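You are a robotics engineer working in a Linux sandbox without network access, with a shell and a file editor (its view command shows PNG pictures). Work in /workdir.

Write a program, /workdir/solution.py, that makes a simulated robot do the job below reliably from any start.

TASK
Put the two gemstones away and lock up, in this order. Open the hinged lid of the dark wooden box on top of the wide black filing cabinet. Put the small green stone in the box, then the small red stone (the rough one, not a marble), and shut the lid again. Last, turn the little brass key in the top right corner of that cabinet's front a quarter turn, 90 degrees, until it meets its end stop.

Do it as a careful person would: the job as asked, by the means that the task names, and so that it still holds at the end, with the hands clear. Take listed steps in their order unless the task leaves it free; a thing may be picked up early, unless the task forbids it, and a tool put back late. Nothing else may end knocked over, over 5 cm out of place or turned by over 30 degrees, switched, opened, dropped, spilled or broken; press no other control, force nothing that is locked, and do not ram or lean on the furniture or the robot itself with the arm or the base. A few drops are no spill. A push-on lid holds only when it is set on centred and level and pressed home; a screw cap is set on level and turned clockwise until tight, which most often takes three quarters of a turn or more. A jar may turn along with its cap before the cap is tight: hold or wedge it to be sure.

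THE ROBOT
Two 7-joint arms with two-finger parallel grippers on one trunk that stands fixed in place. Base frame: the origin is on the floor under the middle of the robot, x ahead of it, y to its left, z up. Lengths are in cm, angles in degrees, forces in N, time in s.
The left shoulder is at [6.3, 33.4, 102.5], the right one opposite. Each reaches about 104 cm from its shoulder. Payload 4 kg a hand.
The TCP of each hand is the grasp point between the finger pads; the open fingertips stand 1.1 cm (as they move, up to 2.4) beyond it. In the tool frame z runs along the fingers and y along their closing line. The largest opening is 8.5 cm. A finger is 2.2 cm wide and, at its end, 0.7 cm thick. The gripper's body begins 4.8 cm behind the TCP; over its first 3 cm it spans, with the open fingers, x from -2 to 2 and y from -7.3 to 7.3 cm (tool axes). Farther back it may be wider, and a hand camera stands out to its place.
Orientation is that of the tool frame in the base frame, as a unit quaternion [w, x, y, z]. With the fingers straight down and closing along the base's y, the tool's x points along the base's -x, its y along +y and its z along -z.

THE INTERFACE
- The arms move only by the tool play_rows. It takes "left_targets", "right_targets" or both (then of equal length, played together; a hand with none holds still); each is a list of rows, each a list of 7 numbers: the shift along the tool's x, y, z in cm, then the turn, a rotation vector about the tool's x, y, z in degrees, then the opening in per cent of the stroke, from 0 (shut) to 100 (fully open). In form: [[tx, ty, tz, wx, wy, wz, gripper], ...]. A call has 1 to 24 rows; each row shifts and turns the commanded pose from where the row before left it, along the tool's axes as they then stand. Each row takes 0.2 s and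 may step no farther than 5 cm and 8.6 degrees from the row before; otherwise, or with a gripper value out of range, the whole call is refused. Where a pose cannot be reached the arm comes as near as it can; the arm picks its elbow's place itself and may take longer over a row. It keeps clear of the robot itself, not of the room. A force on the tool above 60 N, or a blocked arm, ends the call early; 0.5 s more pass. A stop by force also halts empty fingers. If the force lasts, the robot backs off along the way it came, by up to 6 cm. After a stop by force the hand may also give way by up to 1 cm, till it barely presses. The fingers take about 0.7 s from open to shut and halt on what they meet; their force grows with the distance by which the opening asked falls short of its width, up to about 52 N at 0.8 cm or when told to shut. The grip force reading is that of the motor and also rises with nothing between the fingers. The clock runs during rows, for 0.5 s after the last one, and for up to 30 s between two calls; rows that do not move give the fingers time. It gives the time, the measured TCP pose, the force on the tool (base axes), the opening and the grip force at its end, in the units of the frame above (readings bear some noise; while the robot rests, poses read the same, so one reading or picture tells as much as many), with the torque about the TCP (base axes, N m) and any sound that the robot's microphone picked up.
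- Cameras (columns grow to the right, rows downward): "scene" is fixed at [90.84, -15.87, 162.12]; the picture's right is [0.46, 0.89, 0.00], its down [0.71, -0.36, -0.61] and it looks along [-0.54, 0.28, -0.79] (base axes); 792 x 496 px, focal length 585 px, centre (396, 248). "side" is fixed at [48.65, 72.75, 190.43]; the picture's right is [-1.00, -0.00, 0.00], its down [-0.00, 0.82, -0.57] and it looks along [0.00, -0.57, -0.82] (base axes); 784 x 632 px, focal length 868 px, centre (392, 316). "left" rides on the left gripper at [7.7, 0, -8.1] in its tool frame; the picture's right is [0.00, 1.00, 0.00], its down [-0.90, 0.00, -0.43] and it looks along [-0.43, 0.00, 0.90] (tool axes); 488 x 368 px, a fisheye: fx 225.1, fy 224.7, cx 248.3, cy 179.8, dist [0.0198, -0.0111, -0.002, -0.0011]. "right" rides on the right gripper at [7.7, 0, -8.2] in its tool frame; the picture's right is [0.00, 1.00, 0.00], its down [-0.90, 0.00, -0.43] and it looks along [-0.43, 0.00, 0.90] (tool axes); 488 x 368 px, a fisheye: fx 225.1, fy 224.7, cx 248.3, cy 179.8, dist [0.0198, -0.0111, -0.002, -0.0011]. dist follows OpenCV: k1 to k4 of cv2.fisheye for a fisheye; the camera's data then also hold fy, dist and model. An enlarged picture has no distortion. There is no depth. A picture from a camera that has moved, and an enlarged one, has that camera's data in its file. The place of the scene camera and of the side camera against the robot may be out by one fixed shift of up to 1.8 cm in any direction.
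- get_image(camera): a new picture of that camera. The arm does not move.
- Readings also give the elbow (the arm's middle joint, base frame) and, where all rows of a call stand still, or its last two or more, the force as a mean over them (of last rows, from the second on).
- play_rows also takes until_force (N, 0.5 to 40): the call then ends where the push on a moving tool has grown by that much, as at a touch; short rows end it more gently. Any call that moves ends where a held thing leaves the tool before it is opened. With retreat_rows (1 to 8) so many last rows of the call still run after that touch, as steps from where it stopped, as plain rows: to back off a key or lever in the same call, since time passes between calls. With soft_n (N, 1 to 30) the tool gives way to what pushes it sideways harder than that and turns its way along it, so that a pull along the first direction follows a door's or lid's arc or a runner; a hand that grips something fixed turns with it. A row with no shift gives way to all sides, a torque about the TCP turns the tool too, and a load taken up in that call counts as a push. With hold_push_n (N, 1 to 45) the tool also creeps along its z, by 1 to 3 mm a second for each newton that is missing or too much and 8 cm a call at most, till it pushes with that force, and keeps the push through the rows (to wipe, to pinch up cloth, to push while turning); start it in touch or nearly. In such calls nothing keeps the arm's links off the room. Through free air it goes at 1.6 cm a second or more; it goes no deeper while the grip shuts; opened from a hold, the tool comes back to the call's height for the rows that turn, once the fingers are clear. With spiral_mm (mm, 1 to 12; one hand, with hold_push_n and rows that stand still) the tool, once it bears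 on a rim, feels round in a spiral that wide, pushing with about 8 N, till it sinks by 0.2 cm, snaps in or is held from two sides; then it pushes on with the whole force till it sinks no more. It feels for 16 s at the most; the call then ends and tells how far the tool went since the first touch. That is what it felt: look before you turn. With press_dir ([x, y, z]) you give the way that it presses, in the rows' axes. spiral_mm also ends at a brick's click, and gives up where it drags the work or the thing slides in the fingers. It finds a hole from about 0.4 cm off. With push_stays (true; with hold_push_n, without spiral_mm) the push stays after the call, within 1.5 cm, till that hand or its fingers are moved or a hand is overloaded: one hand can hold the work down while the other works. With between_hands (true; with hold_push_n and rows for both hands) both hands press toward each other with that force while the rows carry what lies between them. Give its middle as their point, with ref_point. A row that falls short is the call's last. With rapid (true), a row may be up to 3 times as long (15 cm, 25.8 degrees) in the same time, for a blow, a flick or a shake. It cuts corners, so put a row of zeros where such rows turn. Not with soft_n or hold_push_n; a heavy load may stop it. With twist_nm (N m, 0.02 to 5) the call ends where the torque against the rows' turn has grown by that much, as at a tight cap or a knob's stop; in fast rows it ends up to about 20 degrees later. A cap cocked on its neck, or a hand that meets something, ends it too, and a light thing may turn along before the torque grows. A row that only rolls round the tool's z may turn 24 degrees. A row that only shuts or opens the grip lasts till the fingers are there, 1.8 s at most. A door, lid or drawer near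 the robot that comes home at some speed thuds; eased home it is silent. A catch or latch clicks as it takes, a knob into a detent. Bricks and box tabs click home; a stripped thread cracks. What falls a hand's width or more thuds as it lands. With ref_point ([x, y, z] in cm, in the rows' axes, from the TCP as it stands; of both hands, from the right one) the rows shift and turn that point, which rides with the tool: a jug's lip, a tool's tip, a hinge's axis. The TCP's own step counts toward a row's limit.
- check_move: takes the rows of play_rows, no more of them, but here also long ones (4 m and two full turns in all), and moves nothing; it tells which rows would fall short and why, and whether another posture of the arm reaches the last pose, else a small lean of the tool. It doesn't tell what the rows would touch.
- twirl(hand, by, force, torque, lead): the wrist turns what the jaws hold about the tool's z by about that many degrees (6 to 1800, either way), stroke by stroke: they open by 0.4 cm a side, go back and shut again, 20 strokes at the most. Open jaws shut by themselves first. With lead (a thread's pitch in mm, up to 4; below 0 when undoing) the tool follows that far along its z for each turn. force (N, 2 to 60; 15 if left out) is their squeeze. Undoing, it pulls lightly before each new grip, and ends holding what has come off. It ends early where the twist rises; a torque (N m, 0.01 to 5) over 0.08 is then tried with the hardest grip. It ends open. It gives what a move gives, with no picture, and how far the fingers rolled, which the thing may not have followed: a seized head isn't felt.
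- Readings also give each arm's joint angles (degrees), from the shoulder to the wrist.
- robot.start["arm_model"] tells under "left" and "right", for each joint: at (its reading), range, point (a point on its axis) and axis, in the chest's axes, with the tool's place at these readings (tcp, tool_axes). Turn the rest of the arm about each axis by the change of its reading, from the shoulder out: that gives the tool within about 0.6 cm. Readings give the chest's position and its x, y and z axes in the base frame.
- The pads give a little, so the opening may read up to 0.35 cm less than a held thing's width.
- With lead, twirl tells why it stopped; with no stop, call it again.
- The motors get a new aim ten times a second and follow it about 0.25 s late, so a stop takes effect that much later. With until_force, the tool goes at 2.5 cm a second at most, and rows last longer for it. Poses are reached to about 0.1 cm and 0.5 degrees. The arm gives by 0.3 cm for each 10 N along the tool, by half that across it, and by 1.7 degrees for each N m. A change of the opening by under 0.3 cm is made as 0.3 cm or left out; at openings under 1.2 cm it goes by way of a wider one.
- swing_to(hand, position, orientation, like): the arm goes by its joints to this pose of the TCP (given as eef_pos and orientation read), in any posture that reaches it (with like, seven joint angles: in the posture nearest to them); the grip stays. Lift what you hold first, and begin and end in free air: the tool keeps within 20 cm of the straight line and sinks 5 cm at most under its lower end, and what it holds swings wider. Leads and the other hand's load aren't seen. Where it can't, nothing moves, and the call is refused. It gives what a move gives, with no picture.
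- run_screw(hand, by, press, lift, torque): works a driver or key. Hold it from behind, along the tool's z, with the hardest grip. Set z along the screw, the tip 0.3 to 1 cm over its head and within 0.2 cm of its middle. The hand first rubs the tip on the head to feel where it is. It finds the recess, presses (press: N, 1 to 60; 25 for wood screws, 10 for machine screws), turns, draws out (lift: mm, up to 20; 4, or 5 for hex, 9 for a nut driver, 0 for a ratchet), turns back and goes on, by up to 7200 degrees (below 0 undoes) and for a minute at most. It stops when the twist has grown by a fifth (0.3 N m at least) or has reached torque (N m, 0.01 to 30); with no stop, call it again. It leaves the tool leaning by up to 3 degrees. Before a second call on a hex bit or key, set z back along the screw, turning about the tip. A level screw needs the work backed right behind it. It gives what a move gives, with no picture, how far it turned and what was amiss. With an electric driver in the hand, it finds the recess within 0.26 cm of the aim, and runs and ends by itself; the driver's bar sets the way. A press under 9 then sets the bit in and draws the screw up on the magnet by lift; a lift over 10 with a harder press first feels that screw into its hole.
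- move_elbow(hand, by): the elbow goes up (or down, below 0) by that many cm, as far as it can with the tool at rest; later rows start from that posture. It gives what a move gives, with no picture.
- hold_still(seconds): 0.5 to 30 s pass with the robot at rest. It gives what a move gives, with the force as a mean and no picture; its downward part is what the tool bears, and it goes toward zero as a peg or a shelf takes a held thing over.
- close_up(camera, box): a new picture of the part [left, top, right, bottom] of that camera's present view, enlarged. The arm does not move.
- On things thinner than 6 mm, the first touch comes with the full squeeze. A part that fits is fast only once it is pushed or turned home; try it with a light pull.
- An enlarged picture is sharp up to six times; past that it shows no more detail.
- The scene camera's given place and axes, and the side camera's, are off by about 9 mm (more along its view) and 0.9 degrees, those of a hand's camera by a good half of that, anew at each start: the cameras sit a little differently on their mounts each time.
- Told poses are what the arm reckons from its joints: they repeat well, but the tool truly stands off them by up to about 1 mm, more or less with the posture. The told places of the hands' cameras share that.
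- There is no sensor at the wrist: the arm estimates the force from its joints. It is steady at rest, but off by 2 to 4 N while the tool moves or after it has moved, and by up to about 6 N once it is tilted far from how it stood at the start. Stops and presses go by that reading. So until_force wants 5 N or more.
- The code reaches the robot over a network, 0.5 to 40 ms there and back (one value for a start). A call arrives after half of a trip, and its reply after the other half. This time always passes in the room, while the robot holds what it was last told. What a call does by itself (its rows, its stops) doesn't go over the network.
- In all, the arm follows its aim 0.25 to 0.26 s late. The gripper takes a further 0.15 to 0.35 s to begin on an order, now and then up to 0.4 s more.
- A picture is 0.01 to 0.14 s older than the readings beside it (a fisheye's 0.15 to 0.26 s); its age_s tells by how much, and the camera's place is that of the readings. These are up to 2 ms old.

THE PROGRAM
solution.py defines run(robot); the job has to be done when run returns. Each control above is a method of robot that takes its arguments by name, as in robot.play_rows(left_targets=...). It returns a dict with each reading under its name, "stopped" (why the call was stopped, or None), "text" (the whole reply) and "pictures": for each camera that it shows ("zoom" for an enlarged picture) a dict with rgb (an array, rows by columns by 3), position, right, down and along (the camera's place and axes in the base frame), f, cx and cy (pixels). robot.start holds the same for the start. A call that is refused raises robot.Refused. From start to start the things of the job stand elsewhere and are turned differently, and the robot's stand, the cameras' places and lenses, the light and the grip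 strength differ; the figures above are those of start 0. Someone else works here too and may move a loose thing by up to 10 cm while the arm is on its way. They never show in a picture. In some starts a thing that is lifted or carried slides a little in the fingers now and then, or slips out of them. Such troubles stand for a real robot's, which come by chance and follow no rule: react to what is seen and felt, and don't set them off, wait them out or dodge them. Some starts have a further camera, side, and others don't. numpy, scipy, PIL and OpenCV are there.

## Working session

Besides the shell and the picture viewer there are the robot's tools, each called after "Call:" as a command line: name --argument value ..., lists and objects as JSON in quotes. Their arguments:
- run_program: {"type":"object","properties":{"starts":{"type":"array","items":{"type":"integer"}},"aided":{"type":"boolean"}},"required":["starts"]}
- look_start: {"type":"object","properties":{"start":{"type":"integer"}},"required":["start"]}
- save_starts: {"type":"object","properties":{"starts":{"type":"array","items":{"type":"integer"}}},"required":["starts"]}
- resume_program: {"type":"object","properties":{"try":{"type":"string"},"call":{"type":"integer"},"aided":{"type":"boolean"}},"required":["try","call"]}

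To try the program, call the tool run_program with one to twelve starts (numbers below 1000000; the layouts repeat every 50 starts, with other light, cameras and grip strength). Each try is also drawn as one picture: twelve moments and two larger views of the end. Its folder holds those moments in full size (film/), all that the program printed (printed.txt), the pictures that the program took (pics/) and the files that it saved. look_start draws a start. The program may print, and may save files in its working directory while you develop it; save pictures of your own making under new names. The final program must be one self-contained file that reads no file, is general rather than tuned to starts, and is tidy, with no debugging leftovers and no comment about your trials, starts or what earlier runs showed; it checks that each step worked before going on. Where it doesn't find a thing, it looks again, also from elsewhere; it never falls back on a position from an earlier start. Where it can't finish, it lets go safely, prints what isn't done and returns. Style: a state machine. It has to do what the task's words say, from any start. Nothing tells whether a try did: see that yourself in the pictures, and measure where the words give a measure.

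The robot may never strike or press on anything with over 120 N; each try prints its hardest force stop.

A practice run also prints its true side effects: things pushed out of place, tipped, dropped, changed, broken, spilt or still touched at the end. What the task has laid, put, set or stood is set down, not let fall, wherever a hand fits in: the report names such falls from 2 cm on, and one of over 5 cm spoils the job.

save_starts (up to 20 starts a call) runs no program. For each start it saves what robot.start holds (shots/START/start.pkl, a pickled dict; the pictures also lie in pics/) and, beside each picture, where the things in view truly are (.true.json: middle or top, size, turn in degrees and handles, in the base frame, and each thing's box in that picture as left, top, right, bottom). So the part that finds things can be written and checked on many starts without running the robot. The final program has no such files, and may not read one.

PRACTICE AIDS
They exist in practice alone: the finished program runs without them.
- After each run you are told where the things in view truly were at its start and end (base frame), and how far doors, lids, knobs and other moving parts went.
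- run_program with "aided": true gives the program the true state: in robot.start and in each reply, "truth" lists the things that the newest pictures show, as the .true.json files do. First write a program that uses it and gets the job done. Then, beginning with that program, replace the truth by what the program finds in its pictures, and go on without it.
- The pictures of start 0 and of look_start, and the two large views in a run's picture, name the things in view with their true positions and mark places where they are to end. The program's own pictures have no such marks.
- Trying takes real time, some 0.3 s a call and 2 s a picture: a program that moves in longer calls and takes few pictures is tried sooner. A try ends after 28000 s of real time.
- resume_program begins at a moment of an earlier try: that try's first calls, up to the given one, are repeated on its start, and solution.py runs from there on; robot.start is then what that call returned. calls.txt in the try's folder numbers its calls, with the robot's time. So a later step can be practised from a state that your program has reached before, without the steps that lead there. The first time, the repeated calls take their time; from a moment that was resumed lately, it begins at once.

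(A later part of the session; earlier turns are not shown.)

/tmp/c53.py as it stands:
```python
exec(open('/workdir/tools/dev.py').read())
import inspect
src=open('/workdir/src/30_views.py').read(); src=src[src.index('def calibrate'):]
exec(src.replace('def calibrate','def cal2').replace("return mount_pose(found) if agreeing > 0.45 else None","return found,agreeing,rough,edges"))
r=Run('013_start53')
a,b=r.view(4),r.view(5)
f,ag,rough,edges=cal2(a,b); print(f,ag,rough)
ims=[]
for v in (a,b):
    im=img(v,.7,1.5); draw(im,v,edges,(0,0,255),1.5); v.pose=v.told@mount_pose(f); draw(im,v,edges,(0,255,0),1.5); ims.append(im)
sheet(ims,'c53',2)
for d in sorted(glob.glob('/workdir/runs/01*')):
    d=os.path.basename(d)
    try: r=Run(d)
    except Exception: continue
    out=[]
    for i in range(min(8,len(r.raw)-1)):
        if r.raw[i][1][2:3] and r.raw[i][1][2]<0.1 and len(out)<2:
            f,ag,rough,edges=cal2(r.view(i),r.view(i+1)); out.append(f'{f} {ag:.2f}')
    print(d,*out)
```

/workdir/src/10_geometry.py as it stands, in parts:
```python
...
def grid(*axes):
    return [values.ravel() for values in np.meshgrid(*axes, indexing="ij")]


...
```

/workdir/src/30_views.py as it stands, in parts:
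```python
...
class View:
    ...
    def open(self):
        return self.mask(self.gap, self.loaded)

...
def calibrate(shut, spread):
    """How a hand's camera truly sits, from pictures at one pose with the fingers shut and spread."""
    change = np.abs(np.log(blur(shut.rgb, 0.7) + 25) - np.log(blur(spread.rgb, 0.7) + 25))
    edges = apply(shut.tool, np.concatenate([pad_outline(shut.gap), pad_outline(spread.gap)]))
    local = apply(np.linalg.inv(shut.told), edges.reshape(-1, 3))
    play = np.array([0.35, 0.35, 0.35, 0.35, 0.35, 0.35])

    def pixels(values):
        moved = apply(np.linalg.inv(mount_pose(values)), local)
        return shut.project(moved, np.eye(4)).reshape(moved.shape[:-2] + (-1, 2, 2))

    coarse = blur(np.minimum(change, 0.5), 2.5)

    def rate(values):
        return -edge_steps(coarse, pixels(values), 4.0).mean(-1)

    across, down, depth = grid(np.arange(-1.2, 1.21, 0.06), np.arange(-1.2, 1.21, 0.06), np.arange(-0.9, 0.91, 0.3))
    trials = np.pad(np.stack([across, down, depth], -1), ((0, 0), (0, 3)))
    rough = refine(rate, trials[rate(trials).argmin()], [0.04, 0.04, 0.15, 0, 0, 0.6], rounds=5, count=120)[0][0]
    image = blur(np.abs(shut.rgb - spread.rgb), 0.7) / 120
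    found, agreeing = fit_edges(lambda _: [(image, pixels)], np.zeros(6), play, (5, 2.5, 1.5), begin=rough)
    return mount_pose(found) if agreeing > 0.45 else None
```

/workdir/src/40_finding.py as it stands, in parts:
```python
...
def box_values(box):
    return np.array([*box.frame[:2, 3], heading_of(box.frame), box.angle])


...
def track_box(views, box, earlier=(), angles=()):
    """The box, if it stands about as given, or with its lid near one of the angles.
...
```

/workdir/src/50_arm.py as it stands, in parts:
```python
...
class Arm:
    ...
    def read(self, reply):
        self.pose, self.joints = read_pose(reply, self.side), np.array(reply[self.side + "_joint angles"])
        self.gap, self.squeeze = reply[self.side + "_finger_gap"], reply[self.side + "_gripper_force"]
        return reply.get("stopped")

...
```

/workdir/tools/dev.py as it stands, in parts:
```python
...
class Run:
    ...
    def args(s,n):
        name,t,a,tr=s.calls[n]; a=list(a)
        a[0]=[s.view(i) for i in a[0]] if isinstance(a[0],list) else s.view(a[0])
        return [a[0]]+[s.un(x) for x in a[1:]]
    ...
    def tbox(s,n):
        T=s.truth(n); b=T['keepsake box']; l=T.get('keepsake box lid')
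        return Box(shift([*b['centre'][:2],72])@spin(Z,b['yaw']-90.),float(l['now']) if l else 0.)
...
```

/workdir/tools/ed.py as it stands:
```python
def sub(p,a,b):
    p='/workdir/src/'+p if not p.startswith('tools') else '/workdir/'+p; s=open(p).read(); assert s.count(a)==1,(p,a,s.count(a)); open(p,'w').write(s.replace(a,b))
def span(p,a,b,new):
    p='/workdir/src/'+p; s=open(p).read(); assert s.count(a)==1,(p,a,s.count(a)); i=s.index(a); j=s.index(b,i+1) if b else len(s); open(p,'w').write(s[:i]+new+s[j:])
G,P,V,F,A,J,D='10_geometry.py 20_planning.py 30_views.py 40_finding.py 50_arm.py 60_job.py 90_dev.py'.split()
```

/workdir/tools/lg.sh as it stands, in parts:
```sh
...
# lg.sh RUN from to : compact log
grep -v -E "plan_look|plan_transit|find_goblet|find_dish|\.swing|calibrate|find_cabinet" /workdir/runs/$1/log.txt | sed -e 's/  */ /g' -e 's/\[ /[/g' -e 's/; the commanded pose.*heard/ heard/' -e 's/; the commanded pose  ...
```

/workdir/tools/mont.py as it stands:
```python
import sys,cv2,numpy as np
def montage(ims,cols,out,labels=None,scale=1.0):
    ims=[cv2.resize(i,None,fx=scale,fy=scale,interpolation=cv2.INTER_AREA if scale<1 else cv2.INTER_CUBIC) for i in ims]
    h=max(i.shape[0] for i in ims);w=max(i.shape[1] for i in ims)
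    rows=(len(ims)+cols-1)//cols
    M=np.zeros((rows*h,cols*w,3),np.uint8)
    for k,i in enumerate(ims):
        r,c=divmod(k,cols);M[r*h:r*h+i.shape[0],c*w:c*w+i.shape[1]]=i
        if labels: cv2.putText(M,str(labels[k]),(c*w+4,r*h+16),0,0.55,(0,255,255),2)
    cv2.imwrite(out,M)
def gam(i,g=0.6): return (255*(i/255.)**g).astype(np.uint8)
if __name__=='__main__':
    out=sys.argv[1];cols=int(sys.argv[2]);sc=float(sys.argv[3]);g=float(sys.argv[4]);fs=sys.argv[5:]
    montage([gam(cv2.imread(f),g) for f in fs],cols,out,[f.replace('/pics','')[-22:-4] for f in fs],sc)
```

View /workdir/view/c53.jpg

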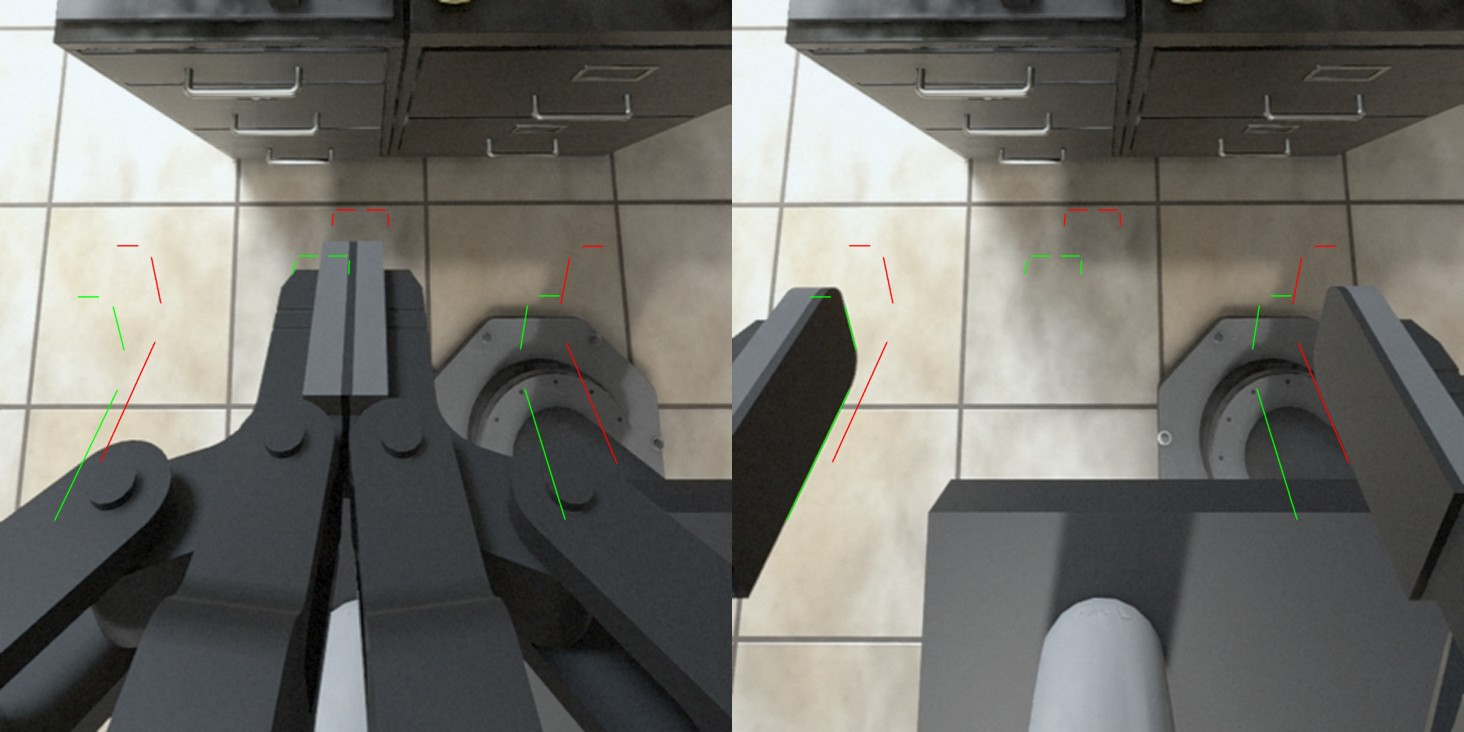

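```bash
cd /workdir; cat > /tmp/e.py <<'E'
exec(open('/workdir/tools/ed.py').read())
sub(V,"play = np.array([0.35, 0.35, 0.35, 0.35, 0.35, 0.35])","play = np.array([0.45, 0.45, 0.6, 0.35, 0.35, 0.35])")
sub(V,"grid(np.arange(-1.2, 1.21, 0.06), np.arange(-1.2, 1.21, 0.06), np.arange(-0.9, 0.91, 0.3))","grid(*[np.arange(-1.61, 1.62, 0.07)] * 2, np.arange(-2.1, 2.11, 0.3))")
sub(V,"agreeing > 0.45 else None","agreeing > 0.5 else None")
E
python3 /tmp/e.py; sed -i 's/agreeing > 0.45 else/agreeing > 0.5 else/' /tmp/c53.py; python3 /tmp/c53.py
```

```text
[ 0.13 -0.38  1.51  0.11  0.03  0.04] 0.678412675857544 [ 0.13 -0.41  1.48  0.    0.   -0.03]
010_start1 [ 0.11  0.01 -0.47  0.13  0.16  0.36] 1.00 [ 0.18 -0.07 -0.23 -0.03  0.1   0.14] 0.81
010_start2 [-0.23  0.34  0.83  0.08 -0.08  0.06] 0.81 [ 0.13 -0.53  0.23  0.17 -0.2  -0.38] 0.83
010_start3 [-0.6   0.03  0.88  0.21  0.09  0.48] 0.81 [ 0.08  0.27  0.11  0.   -0.03 -0.23] 0.75
010_start4 [ 0.03 -0.7   0.38  0.17  0.03  0.17] 0.87 [ 0.5  -0.25  0.62  0.12  0.14  0.35] 0.77
010_start5 [ 0.28 -0.13  0.16  0.25  0.1   0.17] 0.98 [ 0.41 -0.24 -0.32  0.03  0.09  0.02] 0.61
010_start6 [ 0.15 -0.06  0.72  0.21  0.03  0.17] 0.92 [-0.01 -0.04  0.6   0.05 -0.07 -0.08] 0.83
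010_start7 [ 0.41 -0.3  -0.26  0.21  0.01 -0.05] 0.97 [ 0.14  0.13 -0.04 -0.05 -0.02 -0.13] 0.95
010_start8 [ 0.86 -0.1  -0.54  0.16  0.1   0.16] 0.81 [ 0.45  0.05  0.05 -0.02  0.16  0.23] 0.88
011_start10 [ 0.13 -0.19 -0.1   0.27  0.08  0.21] 1.00 [-0.58 -0.39  0.29  0.19 -0.17 -0.17] 0.75
011_start11 [-0.5  -0.15  1.89  0.27 -0.01  0.06] 0.82 [ 0.11 -0.34 -0.64  0.12 -0.13 -0.22] 0.75
011_start12 [ 0.15 -0.26  0.03  0.25  0.07  0.21] 1.00 [-0.3   0.1  -0.14 -0.05 -0.05  0.18] 0.81
011_start13 [ 0.23 -0.78  0.66  0.27  0.03 -0.18] 0.84 [ 0.15  0.32  0.23  0.12 -0.1  -0.11] 0.80
011_start15 [-0.44  0.06  0.32  0.16 -0.06  0.06] 0.99 [ 0.41  0.22  0.    0.12 -0.01  0.04] 0.78
011_start2 [-0.23  0.34  0.83  0.08 -0.08  0.06] 0.81 [ 0.13 -0.51  0.24  0.15 -0.19 -0.34] 0.84
011_start6 [ 0.13 -0.06  0.73  0.15  0.02  0.11] 0.80 [-0.04 -0.03  0.55  0.09 -0.05 -0.01] 0.85
011_start9 [-0.13 -0.29  0.64  0.23  0.06  0.05] 0.88 [-0.27 -0.61 -0.12  0.06  0.05  0.37] 0.59
012_start18 [-0.11  0.07 -0.61  0.18 -0.03  0.27] 0.99 [-0.45  0.12  0.62  0.05 -0.2  -0.47] 0.86
012_start19 [-0.04 -0.   -0.19  0.04  0.06  0.22] 0.86 [-0.07  0.52 -0.34 -0.13 -0.05 -0.06] 0.79
012_start23 [-0.01 -0.69  0.78  0.19  0.01 -0.21] 0.56 [-1.04  0.46 -0.08  0.06 -0.    0.56] 0.71
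012_start25 [ 0.27  0.3  -0.87  0.1   0.02  0.06] 0.97 [-0.11 -0.07 -1.14  0.03 -0.05 -0.01] 0.66
012_start26 [-0.06 -0.15 -0.5   0.21  0.04  0.18] 1.00 [-0.01  0.11  0.45  0.1  -0.06  0.11] 0.83
012_start28 [-0.65 -0.18  0.32  0.12 -0.05 -0.13] 0.70 [-0.32  0.06 -0.6  -0.06  0.09  0.43] 0.84
012_start3 [-0.61  0.01  0.86  0.2   0.08  0.45] 0.80 [ 0.06  0.27  0.14  0.07 -0.04 -0.21] 0.73
012_start5 [ 0.26 -0.13  0.21  0.25  0.07  0.04] 0.98 [ 0.44 -0.24 -0.3   0.03  0.08  0.04] 0.63
013_start14 [ 0.27 -0.19 -0.02  0.17 -0.01 -0.04] 1.00 [-0.5   0.25 -0.38  0.11 -0.06  0.21] 0.86
013_start32 [-0.46 -0.26  0.78  0.16 -0.13 -0.38] 0.86 [ 0.29  0.09 -0.69 -0.16 -0.07 -0.19] 0.92
013_start35 [-0.01 -0.35  0.25  0.27 -0.11 -0.4 ] 0.99 [-0.47 -0.08 -0.49 -0.04 -0.08 -0.19] 0.79
013_start52 [ 0.64 -0.02  0.46  0.15  0.3   0.28] 1.00 [ 0.46  0.09 -0.95 -0.01  0.17  0.1 ] 0.95
013_start53 [ 0.32 -0.47  0.29  0.15  0.13 -0.09] 0.85 [ 0.13 -0.38  1.51  0.11  0.03  0.04] 0.68
013_start55 [-0.15 -0.02 -0.42  0.19  0.09  0.01] 0.98 [-0.02  0.17  0.97  0.15 -0.    0.05] 0.83
013_start68 [-0.16 -0.4  -0.53  0.2  -0.03  0.09] 0.96 [ 0.31 -0.15 -0.45 -0.03  0.22  0.24] 0.71
013_start76 [ 0.61 -0.13  0.42  0.2   0.09  0.15] 0.74 [-0.25  0.11 -0.92  0.13 -0.12 -0.08] 0.90
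```

```bash
cd /workdir; for s in 55 76 68 35; do echo == $s; grep -A16 -E "FETCH_BOX|RETURN_BOX" runs/013_start$s/log.txt | grep -E "BOX|handier|plan_slide|rows|track_box|TROUBLE" | sed -e 's/  */ /g' -e 's/; the commanded.*//' | cut -c1-200; done; python3 tools/lids.py 013_start{14,32,35,52,55,68,76}
```

```text
== 55
 47.2 #30 FETCH_BOX
 47.2 #30 handier_place r [ 80.86 -10.14 72. ] 6.5s 
 47.2 #30 plan_slide r Plan c1.7 gap6.0 39 q[ 12. 69. 13. 24. -30. 51. 30.] 0.0s 
 58.6 #32 .rows r 1 g70 F [-4.5, -2.2, -2.3] T [0.44, -0.62, -0.13] gap 6.0 0.0 
 59.6 #34 track_box [8] Box true[ 90.7 -10.4 81.7 0. ] err[ 0.1 0.2 -0.2 0. ] tab[ 0.22 -0.1 0. ] 0.6s score [1.12 1.12]
 63.3 #35 .rows r 7 g70 F [-0.6, -2.4, -1.3] T [0.31, -0.11, -0.03] gap 6.0 0.0 
 68.4 #36 .rows r 23 g70 F [4.2, -3.1, 15.0] T [0.22, -0.64, 0.13] gap 6.08 2.7 
 69.5 #37 .rows r 3 g70 F [-1.5, -3.6, -3.2] T [0.57, -0.42, 0.0] gap 6.0 0.0 
 73.3 #39 .rows r 1 g100 F [-2.0, -3.3, -2.2] T [0.55, -0.41, -0.04] gap 8.48 0.2 
 74.3 #42 track_box [9] None 0.6s score [0.64]
 74.3 #42 TROUBLE the box is not where it was
 287.5 #182 RETURN_BOX
 287.5 #182 plan_slide r Plan c0.3 gap6.0 24 q[ 32. 51. 26. 60. -17. 44. -8.] 0.1s 
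 292.5 #184 .rows r 1 g70 F [-0.4, -1.4, -1.8] T [0.17, -0.05, 0.07] gap 6.04 0.1 
 293.5 #186 track_box [48] Box true[ 83.3 -10.8 82. 0. ] err[ 0.1 0.1 -0.5 0. ] tab[ 0.14 -0.18 0. ] 0.6s score [1.04 1.12]
 297.4 #187 .rows r 7 g70 F [-2.1, -3.7, -3.0] T [0.59, -0.43, 0.21] gap 6.04 0.1 
 302.2 #188 .rows r 19 g70 F [-4.5, -2.3, 8.3] T [0.36, -0.31, 0.02] gap 6.28 4.3 
 303.1 #189 .rows r 3 g70 F [-2.9, -2.0, -1.6] T [0.34, -0.35, -0.01] gap 5.88 0.0 stopped in row 3 (right hand): the held thing left the tool
 306.8 #191 .rows r 1 g100 F [-2.1, -3.6, -1.4] T [0.5, -0.35, 0.23] gap 8.52 0.0 
 307.8 #194 track_box [49] Box true[ 87.5 -10.4 82. 0. ] err[0.1 0.2 0.1 0. ] tab[ 0.24 -0.07 0. ] 1.4s score [1.08]
 307.8 #194 RETURN_BOX
 307.8 #194 plan_slide r Plan c0.1 gap6.0 24 q[ 28. 58. 26. 45. -16. 51. -11.] 0.1s 
 311.6 #196 .rows r 1 g70 F [-0.2, -3.3, -2.7] T [0.48, -0.22, 0.23] gap 6.04 0.0 
 312.6 #198 track_box [50] Box true[ 87.5 -10.4 82. 0. ] err[0.1 0.2 0.1 0. ] tab[ 0.2 -0.05 0. ] 0.5s score [1.14 1.1 ]
 316.4 #199 .rows r 7 g70 F [-0.2, -1.8, -1.4] T [0.34, -0.09, 0.01] gap 6.04 0.0 
 320.8 #200 .rows r 13 g70 F [-1.5, -2.3, 14.4] T [0.41, -0.16, 0.16] gap 6.04 4.0 
 321.9 #201 .rows r 3 g70 F [1.1, -3.5, -2.4] T [0.54, -0.08, 0.16] gap 6.04 0.0 stopped in row 2 (right hand): the held thing left the tool
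 324.8 #203 .rows r 1 g100 F [-1.0, -4.4, -1.6] T [0.51, -0.27, 0.26] gap 8.52 0.1 
 325.8 #206 track_box [51] Box true[ 89.1 -10.2 82. 0. ] err[ 0.1 0.2 -0.3 0. ] tab[ 0.23 -0.13 0. ] 1.1s score [1.07]
== 76
 45.1 #29 FETCH_BOX
 45.1 #29 handier_place r [75.89 -9.34 72. ] 6.1s 
 45.1 #29 plan_slide r Plan c0.3 gap6.0 24 q[ 23. 58. 8. 42. 3. 52. -19.] 0.1s 
 55.9 #31 .rows r 1 g70 F [-0.1, -0.8, -1.4] T [-0.02, -0.16, 0.11] gap 6.0 0.1 
 56.9 #33 track_box [8] Box true[81.9 -9.5 0.8 0. ] err[0. 0.1 0.2 0. ] tab[0.03 0.16 0. ] 0.8s score [0.99 0.97]
 61.0 #34 .rows r 7 g70 F [-0.3, 0.3, 0.5] T [-0.24, -0.06, 0.06] gap 6.0 0.0 
 65.0 #35 .rows r 17 g70 F [5.8, -2.2, 14.2] T [0.04, -0.26, 0.18] gap 6.09 2.4 
 66.1 #36 .rows r 3 g70 F [-0.3, 0.4, -1.0] T [-0.1, -0.2, -0.09] gap 6.04 0.1 
 68.8 #38 .rows r 1 g100 F [0.3, 0.4, -0.1] T [-0.08, -0.12, -0.09] gap 8.52 0.0 
 69.8 #41 track_box [9] None 0.4s score [0.41]
 69.8 #41 TROUBLE the box is not where it was
 260.8 #159 RETURN_BOX
 260.8 #159 plan_slide r Plan c0.5 gap6.0 23 q[ 17. 50. -12. 55. 18. 57. -26.] 0.1s 
 267.8 #161 .rows r 1 g70 F [0.1, 0.7, -0.5] T [-0.22, -0.15, -0.05] gap 6.0 0.1 
 268.8 #163 track_box [40] Box true[78.2 -9.3 0.3 0. ] err[0. 0.2 0.5 0. ] tab[0.02 0.24 0. ] 0.6s score [1.1 1.08]
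 272.7 #164 .rows r 7 g70 F [-0.2, -0.4, 0.2] T [-0.02, 0.1, 0.11] gap 6.0 0.1 
 275.8 #165 .rows r 13 g70 F [-4.9, -0.9, 16.0] T [0.1, 0.26, 0.1] gap 6.0 5.8 
 276.9 #166 .rows r 3 g70 F [1.0, -0.8, -1.1] T [0.07, 0.11, 0.13] gap 5.8 0.0 stopped in row 3 (right hand): the held thing left the tool
 279.4 #168 .rows r 1 g100 F [2.3, -1.1, -1.3] T [-0.05, 0.15, 0.12] gap 8.52 0.0 
 280.4 #171 track_box [41] Box true[80.6 -9.3 0. 0. ] err[ 0. -0. 0.5 0. ] tab[0.04 0.05 0. ] 1.2s score [1.03]
== 68
 45.9 #29 FETCH_BOX
 45.9 #29 handier_place r [ 81.44 -10.39 72. ] 4.8s 
 45.9 #29 plan_slide r Plan c0.8 gap6.0 25 q[ 17. 61. -7. 42. 28. 41. -33.] 0.1s 
 55.8 #31 .rows r 1 g70 F [-0.3, -3.3, 1.0] T [0.44, 0.22, 0.4] gap 6.03 0.1 
 56.8 #33 track_box [8] Box true[ 87.3 -10.5 91.9 0. ] err[ 0.1 0.1 -0.3 0. ] tab[ 0.07 -0.17 0. ] 0.6s score [0.89 1.02]
 60.5 #34 .rows r 7 g70 F [1.3, -2.4, 2.7] T [0.36, 0.59, 0.26] gap 6.03 0.1 
 64.5 #35 .rows r 17 g70 F [5.7, -3.7, 15.7] T [0.29, 0.45, 0.34] gap 6.03 1.5 
 65.5 #36 .rows r 3 g70 F [-0.5, -2.1, 2.0] T [0.21, 0.52, 0.22] gap 6.03 0.1 
 68.0 #38 .rows r 1 g100 F [1.0, -1.0, 1.0] T [0.23, 0.37, -0.04] gap 8.53 0.1 
 69.0 #41 track_box [9] Box true[ 84.5 -10.4 91.1 0. ] err[-1.3 -0.2 -0.2 0. ] tab[-0.13 1.27 0. ] 0.5s score [0.72]
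 231.7 #146 RETURN_BOX
 231.7 #146 plan_slide r Plan c0.3 gap6.0 24 q[ 31. 53. 26. 56. -17. 45. -9.] 0.1s 
 236.7 #148 .rows r 1 g70 F [-1.7, -1.2, 2.4] T [0.25, 0.13, 0.24] gap 6.03 0.0 
 237.7 #150 track_box [34] Box true[ 84.4 -10.8 91.9 0. ] err[ 0.1 0.1 -0. 0. ] tab[ 0.07 -0.13 0. ] 0.6s score [1.02 1.06]
 241.5 #151 .rows r 7 g70 F [-0.2, -1.9, 2.3] T [0.19, 0.38, 0.17] gap 6.03 0.1 
 244.4 #152 .rows r 12 g70 F [-4.9, -3.1, 14.3] T [0.2, 0.2, 0.39] gap 5.88 3.9 
 245.5 #153 .rows r 3 g70 F [0.6, -2.8, 1.3] T [0.28, 0.45, 0.2] gap 6.11 0.1 stopped in row 2 (right hand): the held thing left the tool
 248.3 #155 .rows r 1 g100 F [-1.4, -1.7, 1.1] T [0.03, 0.25, 0.18] gap 8.53 0.0 
 249.3 #158 track_box [35] Box true[ 86.3 -10.4 91.9 0. ] err[ 0.1 -0. -0.4 0. ] tab[-0.02 -0.18 0. ] 1.5s score [1.09]
== 35
 45.0 #29 FETCH_BOX
 45.0 #29 handier_place r None 1.4s 
 53.6 #31 .rows r 1 g50 F [0.1, 0.0, 0.6] T [0.31, 0.24, 0.16] gap 4.25 0.1 
 54.6 #34 track_box [8] Box true[ 86. -12. 84.9 0. ] err[ 0. 0.2 -0.2 0. ] tab[ 0.18 -0.02 0. ] 1.0s score [1. 1.11]
 56.7 #35 .rows r 3 g50 F [-0.6, 0.3, 1.3] T [0.07, 0.05, 0.01] gap 4.25 0.1 
 57.7 #38 track_box [9] Box true[ 86. -12. 84.9 0. ] err[ 0. 0.2 -0.2 0. ] tab[ 0.16 -0.01 0. ] 1.8s score [1. 1.12]
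 61.7 #40 .rows r 8 g50 F [-0.3, -1.4, -0.5] T [0.3, 0.21, 0.12] gap 4.25 0.1 
 63.0 #41 .rows r 1 g33 F [-0.7, -1.5, -0.1] T [0.31, 0.19, 0.18] gap 3.04 16.8 
 68.3 #42 .rows r 24 g33 F [-2.9, -0.9, 1.4] T [0.5, 0.04, -0.13] gap 3.01 17.0 
 69.4 #43 .rows r 1 g50 F [-0.8, -2.1, -0.6] T [0.4, -0.01, 0.21] gap 4.19 0.1 
 70.5 #44 .rows r 2 g50 F [-1.1, -2.8, -1.3] T [0.62, 0.05, 0.17] gap 4.19 0.1 
14 r c3.0 Pinch180 lean=0 -22 24 bite=0.22 0.8 97 | 0.0 -> 97.2 moved [0.1, 0.0, 0.0] tab 0. -0.06 0. 
32 r c1.0 Pinch0 lean=0 88 114 bite=0.8 0.55 97 | 0.0 -> 97.6 moved [0.1, 0.2, -0.3] tab -0.2 0.07 0. 
32 r c1.8 Pinch180 lean=0 124 88 bite=0.8 0.3 0 | 97.6 -> 0.0 moved [0.0, -0.2, 0.3] tab 0.01 -0.03 0.13 
35 r c3.7 Pinch180 lean=-19 -22 12 bite=0.22 0.8 97 | 0.0 -> 97.5 moved [-0.1, -0.1, 1.1] tab 0.16 -0.01 0. 
35 r c3.8 Pinch0 lean=-19 12 -22 bite=0.22 0.8 0 | 97.5 -> 0.0 moved [0.0, 0.0, 0.0] tab -0.01 0.01 -0.07 
52 r c0.4 Pinch0 lean=0 0 12 bite=0.55 0.8 97 | 0.0 -> 96.7 moved [0.0, 0.0, 0.0] tab 0.17 -0.01 0. 
55 r c3.3 Pinch0 lean=-19 -22 12 bite=0.22 0.8 97 | 0.0 -> 96.7 moved [-0.1, -0.3, 1.1] tab 0.13 0.02 0. 
55 r c2.7 Pinch180 lean=-19 12 -12 bite=0.55 0.8 0 | 96.7 -> 0.0 moved [-0.1, 0.2, 0.0] tab -0.02 0.03 -0.09  thud
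68 r c2.3 Pinch180 lean=-19 -12 12 bite=0.55 0.8 97 | 0.0 -> 96.9 moved [0.0, -0.3, 0.8] tab -0.2 -0.02 0. 
68 r c3.7 Pinch0 lean=-19 24 -22 bite=0.22 0.8 0 | 96.9 -> 0.0 moved [-0.1, -0.1, 0.0] tab -0.01 -0.02 -0.08  thud
76 r c3.8 Pinch180 lean=0 -29 24 bite=0.22 0.8 97 | 0.0 -> 97.1 moved [0.1, 0.1, 0.0] tab 0. 0.08 0. 
76 r c4.2 Pinch180 lean=0 40 -29 bite=0.22 0.8 0 | 97.1 -> 0.0 moved [0.0, 0.0, 0.3] tab 0. -0.02 0.18 
```

```bash
cd /workdir; cat tools/plantest.py | head -60; cat tools/ed.py tools/par.sh
```

```text
exec(open('/workdir/tools/dev.py').read())
for kv in os.environ.get('SET','').split(): exec(kv)
class Rb: start=pickle.load(open('/workdir/shots/0/start.pkl','rb'))
def make(i):
    T=truth(i); job=Job(Rb); sc=job.scene; sc.cabinet=true_cab(i); sc.box=true_box(i)
    for st,nn in zip(sc.stones,('malachite stone','jasper stone')): st.middle,st.heading=np.array(T[nn]['centre']),T[nn]['yaw']
    sc.clutter['goblet']=[Column(apply(sc.cabinet,[32.9,24.5,a]),b-a,r+.1) for a,b,r in GOBLET_PROFILE]
    sc.clutter['dish']=[Column(apply(sc.cabinet,[5.7,42.2,0]),DISH_HEIGHT,DISH_RADIUS)]
    for a in job.arms: a.joints=a.ready
    return job,sc
def show(p):
    if not p: return None
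    d,tg=p.detail
    return f"c{p.cost:.1f} to{tg} "+(f"PINCH r{d.roll:.0f} l{d.lean} p{np.array(d.pitches)} b{d.bite}" if isinstance(d,Pinch) else f"FORK r{d.roll:.0f} y{d.yaw}")
def lid(i):
    job,sc=make(i); t=time.time()
    a,p=job.best_plan(lambda a:plan_lid(a,sc,LID_OPENINGS),5)
    return f'{i} {a and a.side[0]} {show(p)} t{time.time()-t:.0f}',p and p.detail[1]
def rest(i):
    job,sc=make(i); t=time.time(); sc.box.angle=float(os.environ.get('ANGLE',97)); out=[]
    for st in sc.stones:
        r=[]
        for a in job.arms:
            p=plan_pick(a,sc,st)
            if not p: r.append(a.side[0]+':-'); q=None; continue
            held=np.linalg.inv(p.poses[-1])@st.frame()
            q=plan_stow(a,sc,st,held,st.breadth(p.detail[0]+90))
            r.append(f"{a.side[0]}:c{p.cost:.1f} t{p.detail[1]} k{(p.detail[0]-st.heading+90)%180-90:.0f} "+(f"s{q.cost:.1f} lift{q.detail:.1f}" if q else 's-'))
            if q and p.cost+q.cost<6: break
        if q: st.middle=apply(q.poses[-1],place_of(held))
        out.append(' '.join(r))
    return f"{i} {' || '.join(out)} t{time.time()-t:.0f}",0
if __name__=='__main__':
    import multiprocessing as mp
    for l,_ in mp.Pool(2).imap(globals()[sys.argv[1]],[int(x) for x in sys.argv[2:]] or range(40)): print(l,flush=True)
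def sub(p,a,b):
    p='/workdir/src/'+p if not p.startswith('tools') else '/workdir/'+p; s=open(p).read(); assert s.count(a)==1,(p,a,s.count(a)); open(p,'w').write(s.replace(a,b))
def span(p,a,b,new):
    p='/workdir/src/'+p; s=open(p).read(); assert s.count(a)==1,(p,a,s.count(a)); i=s.index(a); j=s.index(b,i+1) if b else len(s); open(p,'w').write(s[:i]+new+s[j:])
G,P,V,F,A,J,D='10_geometry.py 20_planning.py 30_views.py 40_finding.py 50_arm.py 60_job.py 90_dev.py'.split()
#!/bin/bash
# usage: par.sh script mode
export OMP_NUM_THREADS=1
python3 $1 $2 $(seq 0 19) > /tmp/o1 2>&1 & python3 $1 $2 $(seq 20 39) >/tmp/o2 2>&1; wait; cat /tmp/o1 /tmp/o2
```

```bash
cd /workdir; for s in 55 68; do grep -B2 -A2 thud runs/013_start$s/log.txt | sed -e 's/  */ /g' | cut -c1-250; echo; done; grep -c thud runs/01[23]*/log.txt; cat > /tmp/t.py <<'E'
exec(open('/workdir/tools/dev.py').read())
for s in (55,76,68):
    r=Run(f'013_start{s}'); a=r.args(9); t=r.tbox(9)
    b=track_box(a[0],a[1],(),(0.0,)); print(s,box_values(a[1])-box_values(t), b and box_values(b)-box_values(t))
E
python3 /tmp/t.py
```

```text
 266.8 #171 .rows r 1 g33 F [-2.3, -5.9, -0.6] T [0.49, 0.1, -0.17] gap 3.0 17.3 
 272.1 #172 .rows r 24 g33 F [0.2, -3.3, -4.2] T [0.33, -0.33, -0.05] gap 3.0 17.5 
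 275.8 #173 .rows r 16 g33 F [1.2, -2.8, -0.2] T [0.37, -0.19, 0.14] gap 3.0 17.1 heard: thud
 276.9 #174 .rows r 1 g50 F [-0.8, -2.7, 0.5] T [0.4, -0.17, -0.01] gap 4.24 0.0 
 277.8 #175 .rows r 2 g50 F [-1.0, -2.5, -3.3] T [0.42, -0.2, 0.03] gap 4.24 0.0 

 212.3 #135 .rows r 1 g33 F [-2.1, 0.8, -0.3] T [0.2, 0.21, -0.3] gap 2.99 15.5 
 217.6 #136 .rows r 24 g33 F [0.5, 0.7, 2.3] T [-0.08, 0.24, 0.2] gap 2.99 18.4 
 221.3 #137 .rows r 16 g33 F [0.7, 0.7, 0.6] T [0.07, 0.19, 0.09] gap 2.99 18.5 heard: thud
 222.4 #138 .rows r 1 g50 F [-0.2, -0.2, 1.2] T [0.08, 0.27, 0.19] gap 4.24 0.1 
 223.3 #139 .rows r 2 g50 F [-0.1, -1.5, -0.4] T [0.1, 0.18, 0.04] gap 4.24 0.1 

runs/012_start18/log.txt:1
runs/012_start19/log.txt:1
runs/012_start23/log.txt:1
runs/012_start25/log.txt:1
runs/012_start26/log.txt:1
runs/012_start28/log.txt:1
runs/012_start3/log.txt:0
runs/012_start5/log.txt:1
runs/013_start14/log.txt:0
runs/013_start32/log.txt:0
runs/013_start35/log.txt:0
runs/013_start52/log.txt:0
runs/013_start53/log.txt:0
runs/013_start55/log.txt:1
runs/013_start68/log.txt:1
runs/013_start76/log.txt:0
55 [-2.64  0.56  0.5   0.  ] [ 0.    0.26 -0.34  0.  ]
76 [-2.21  0.06  1.09  0.  ] [0.05 0.05 0.13 0.  ]
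68 [-3.06  0.01  0.53  0.  ] [ 0.15 -0.13 -0.21  0.  ]
```

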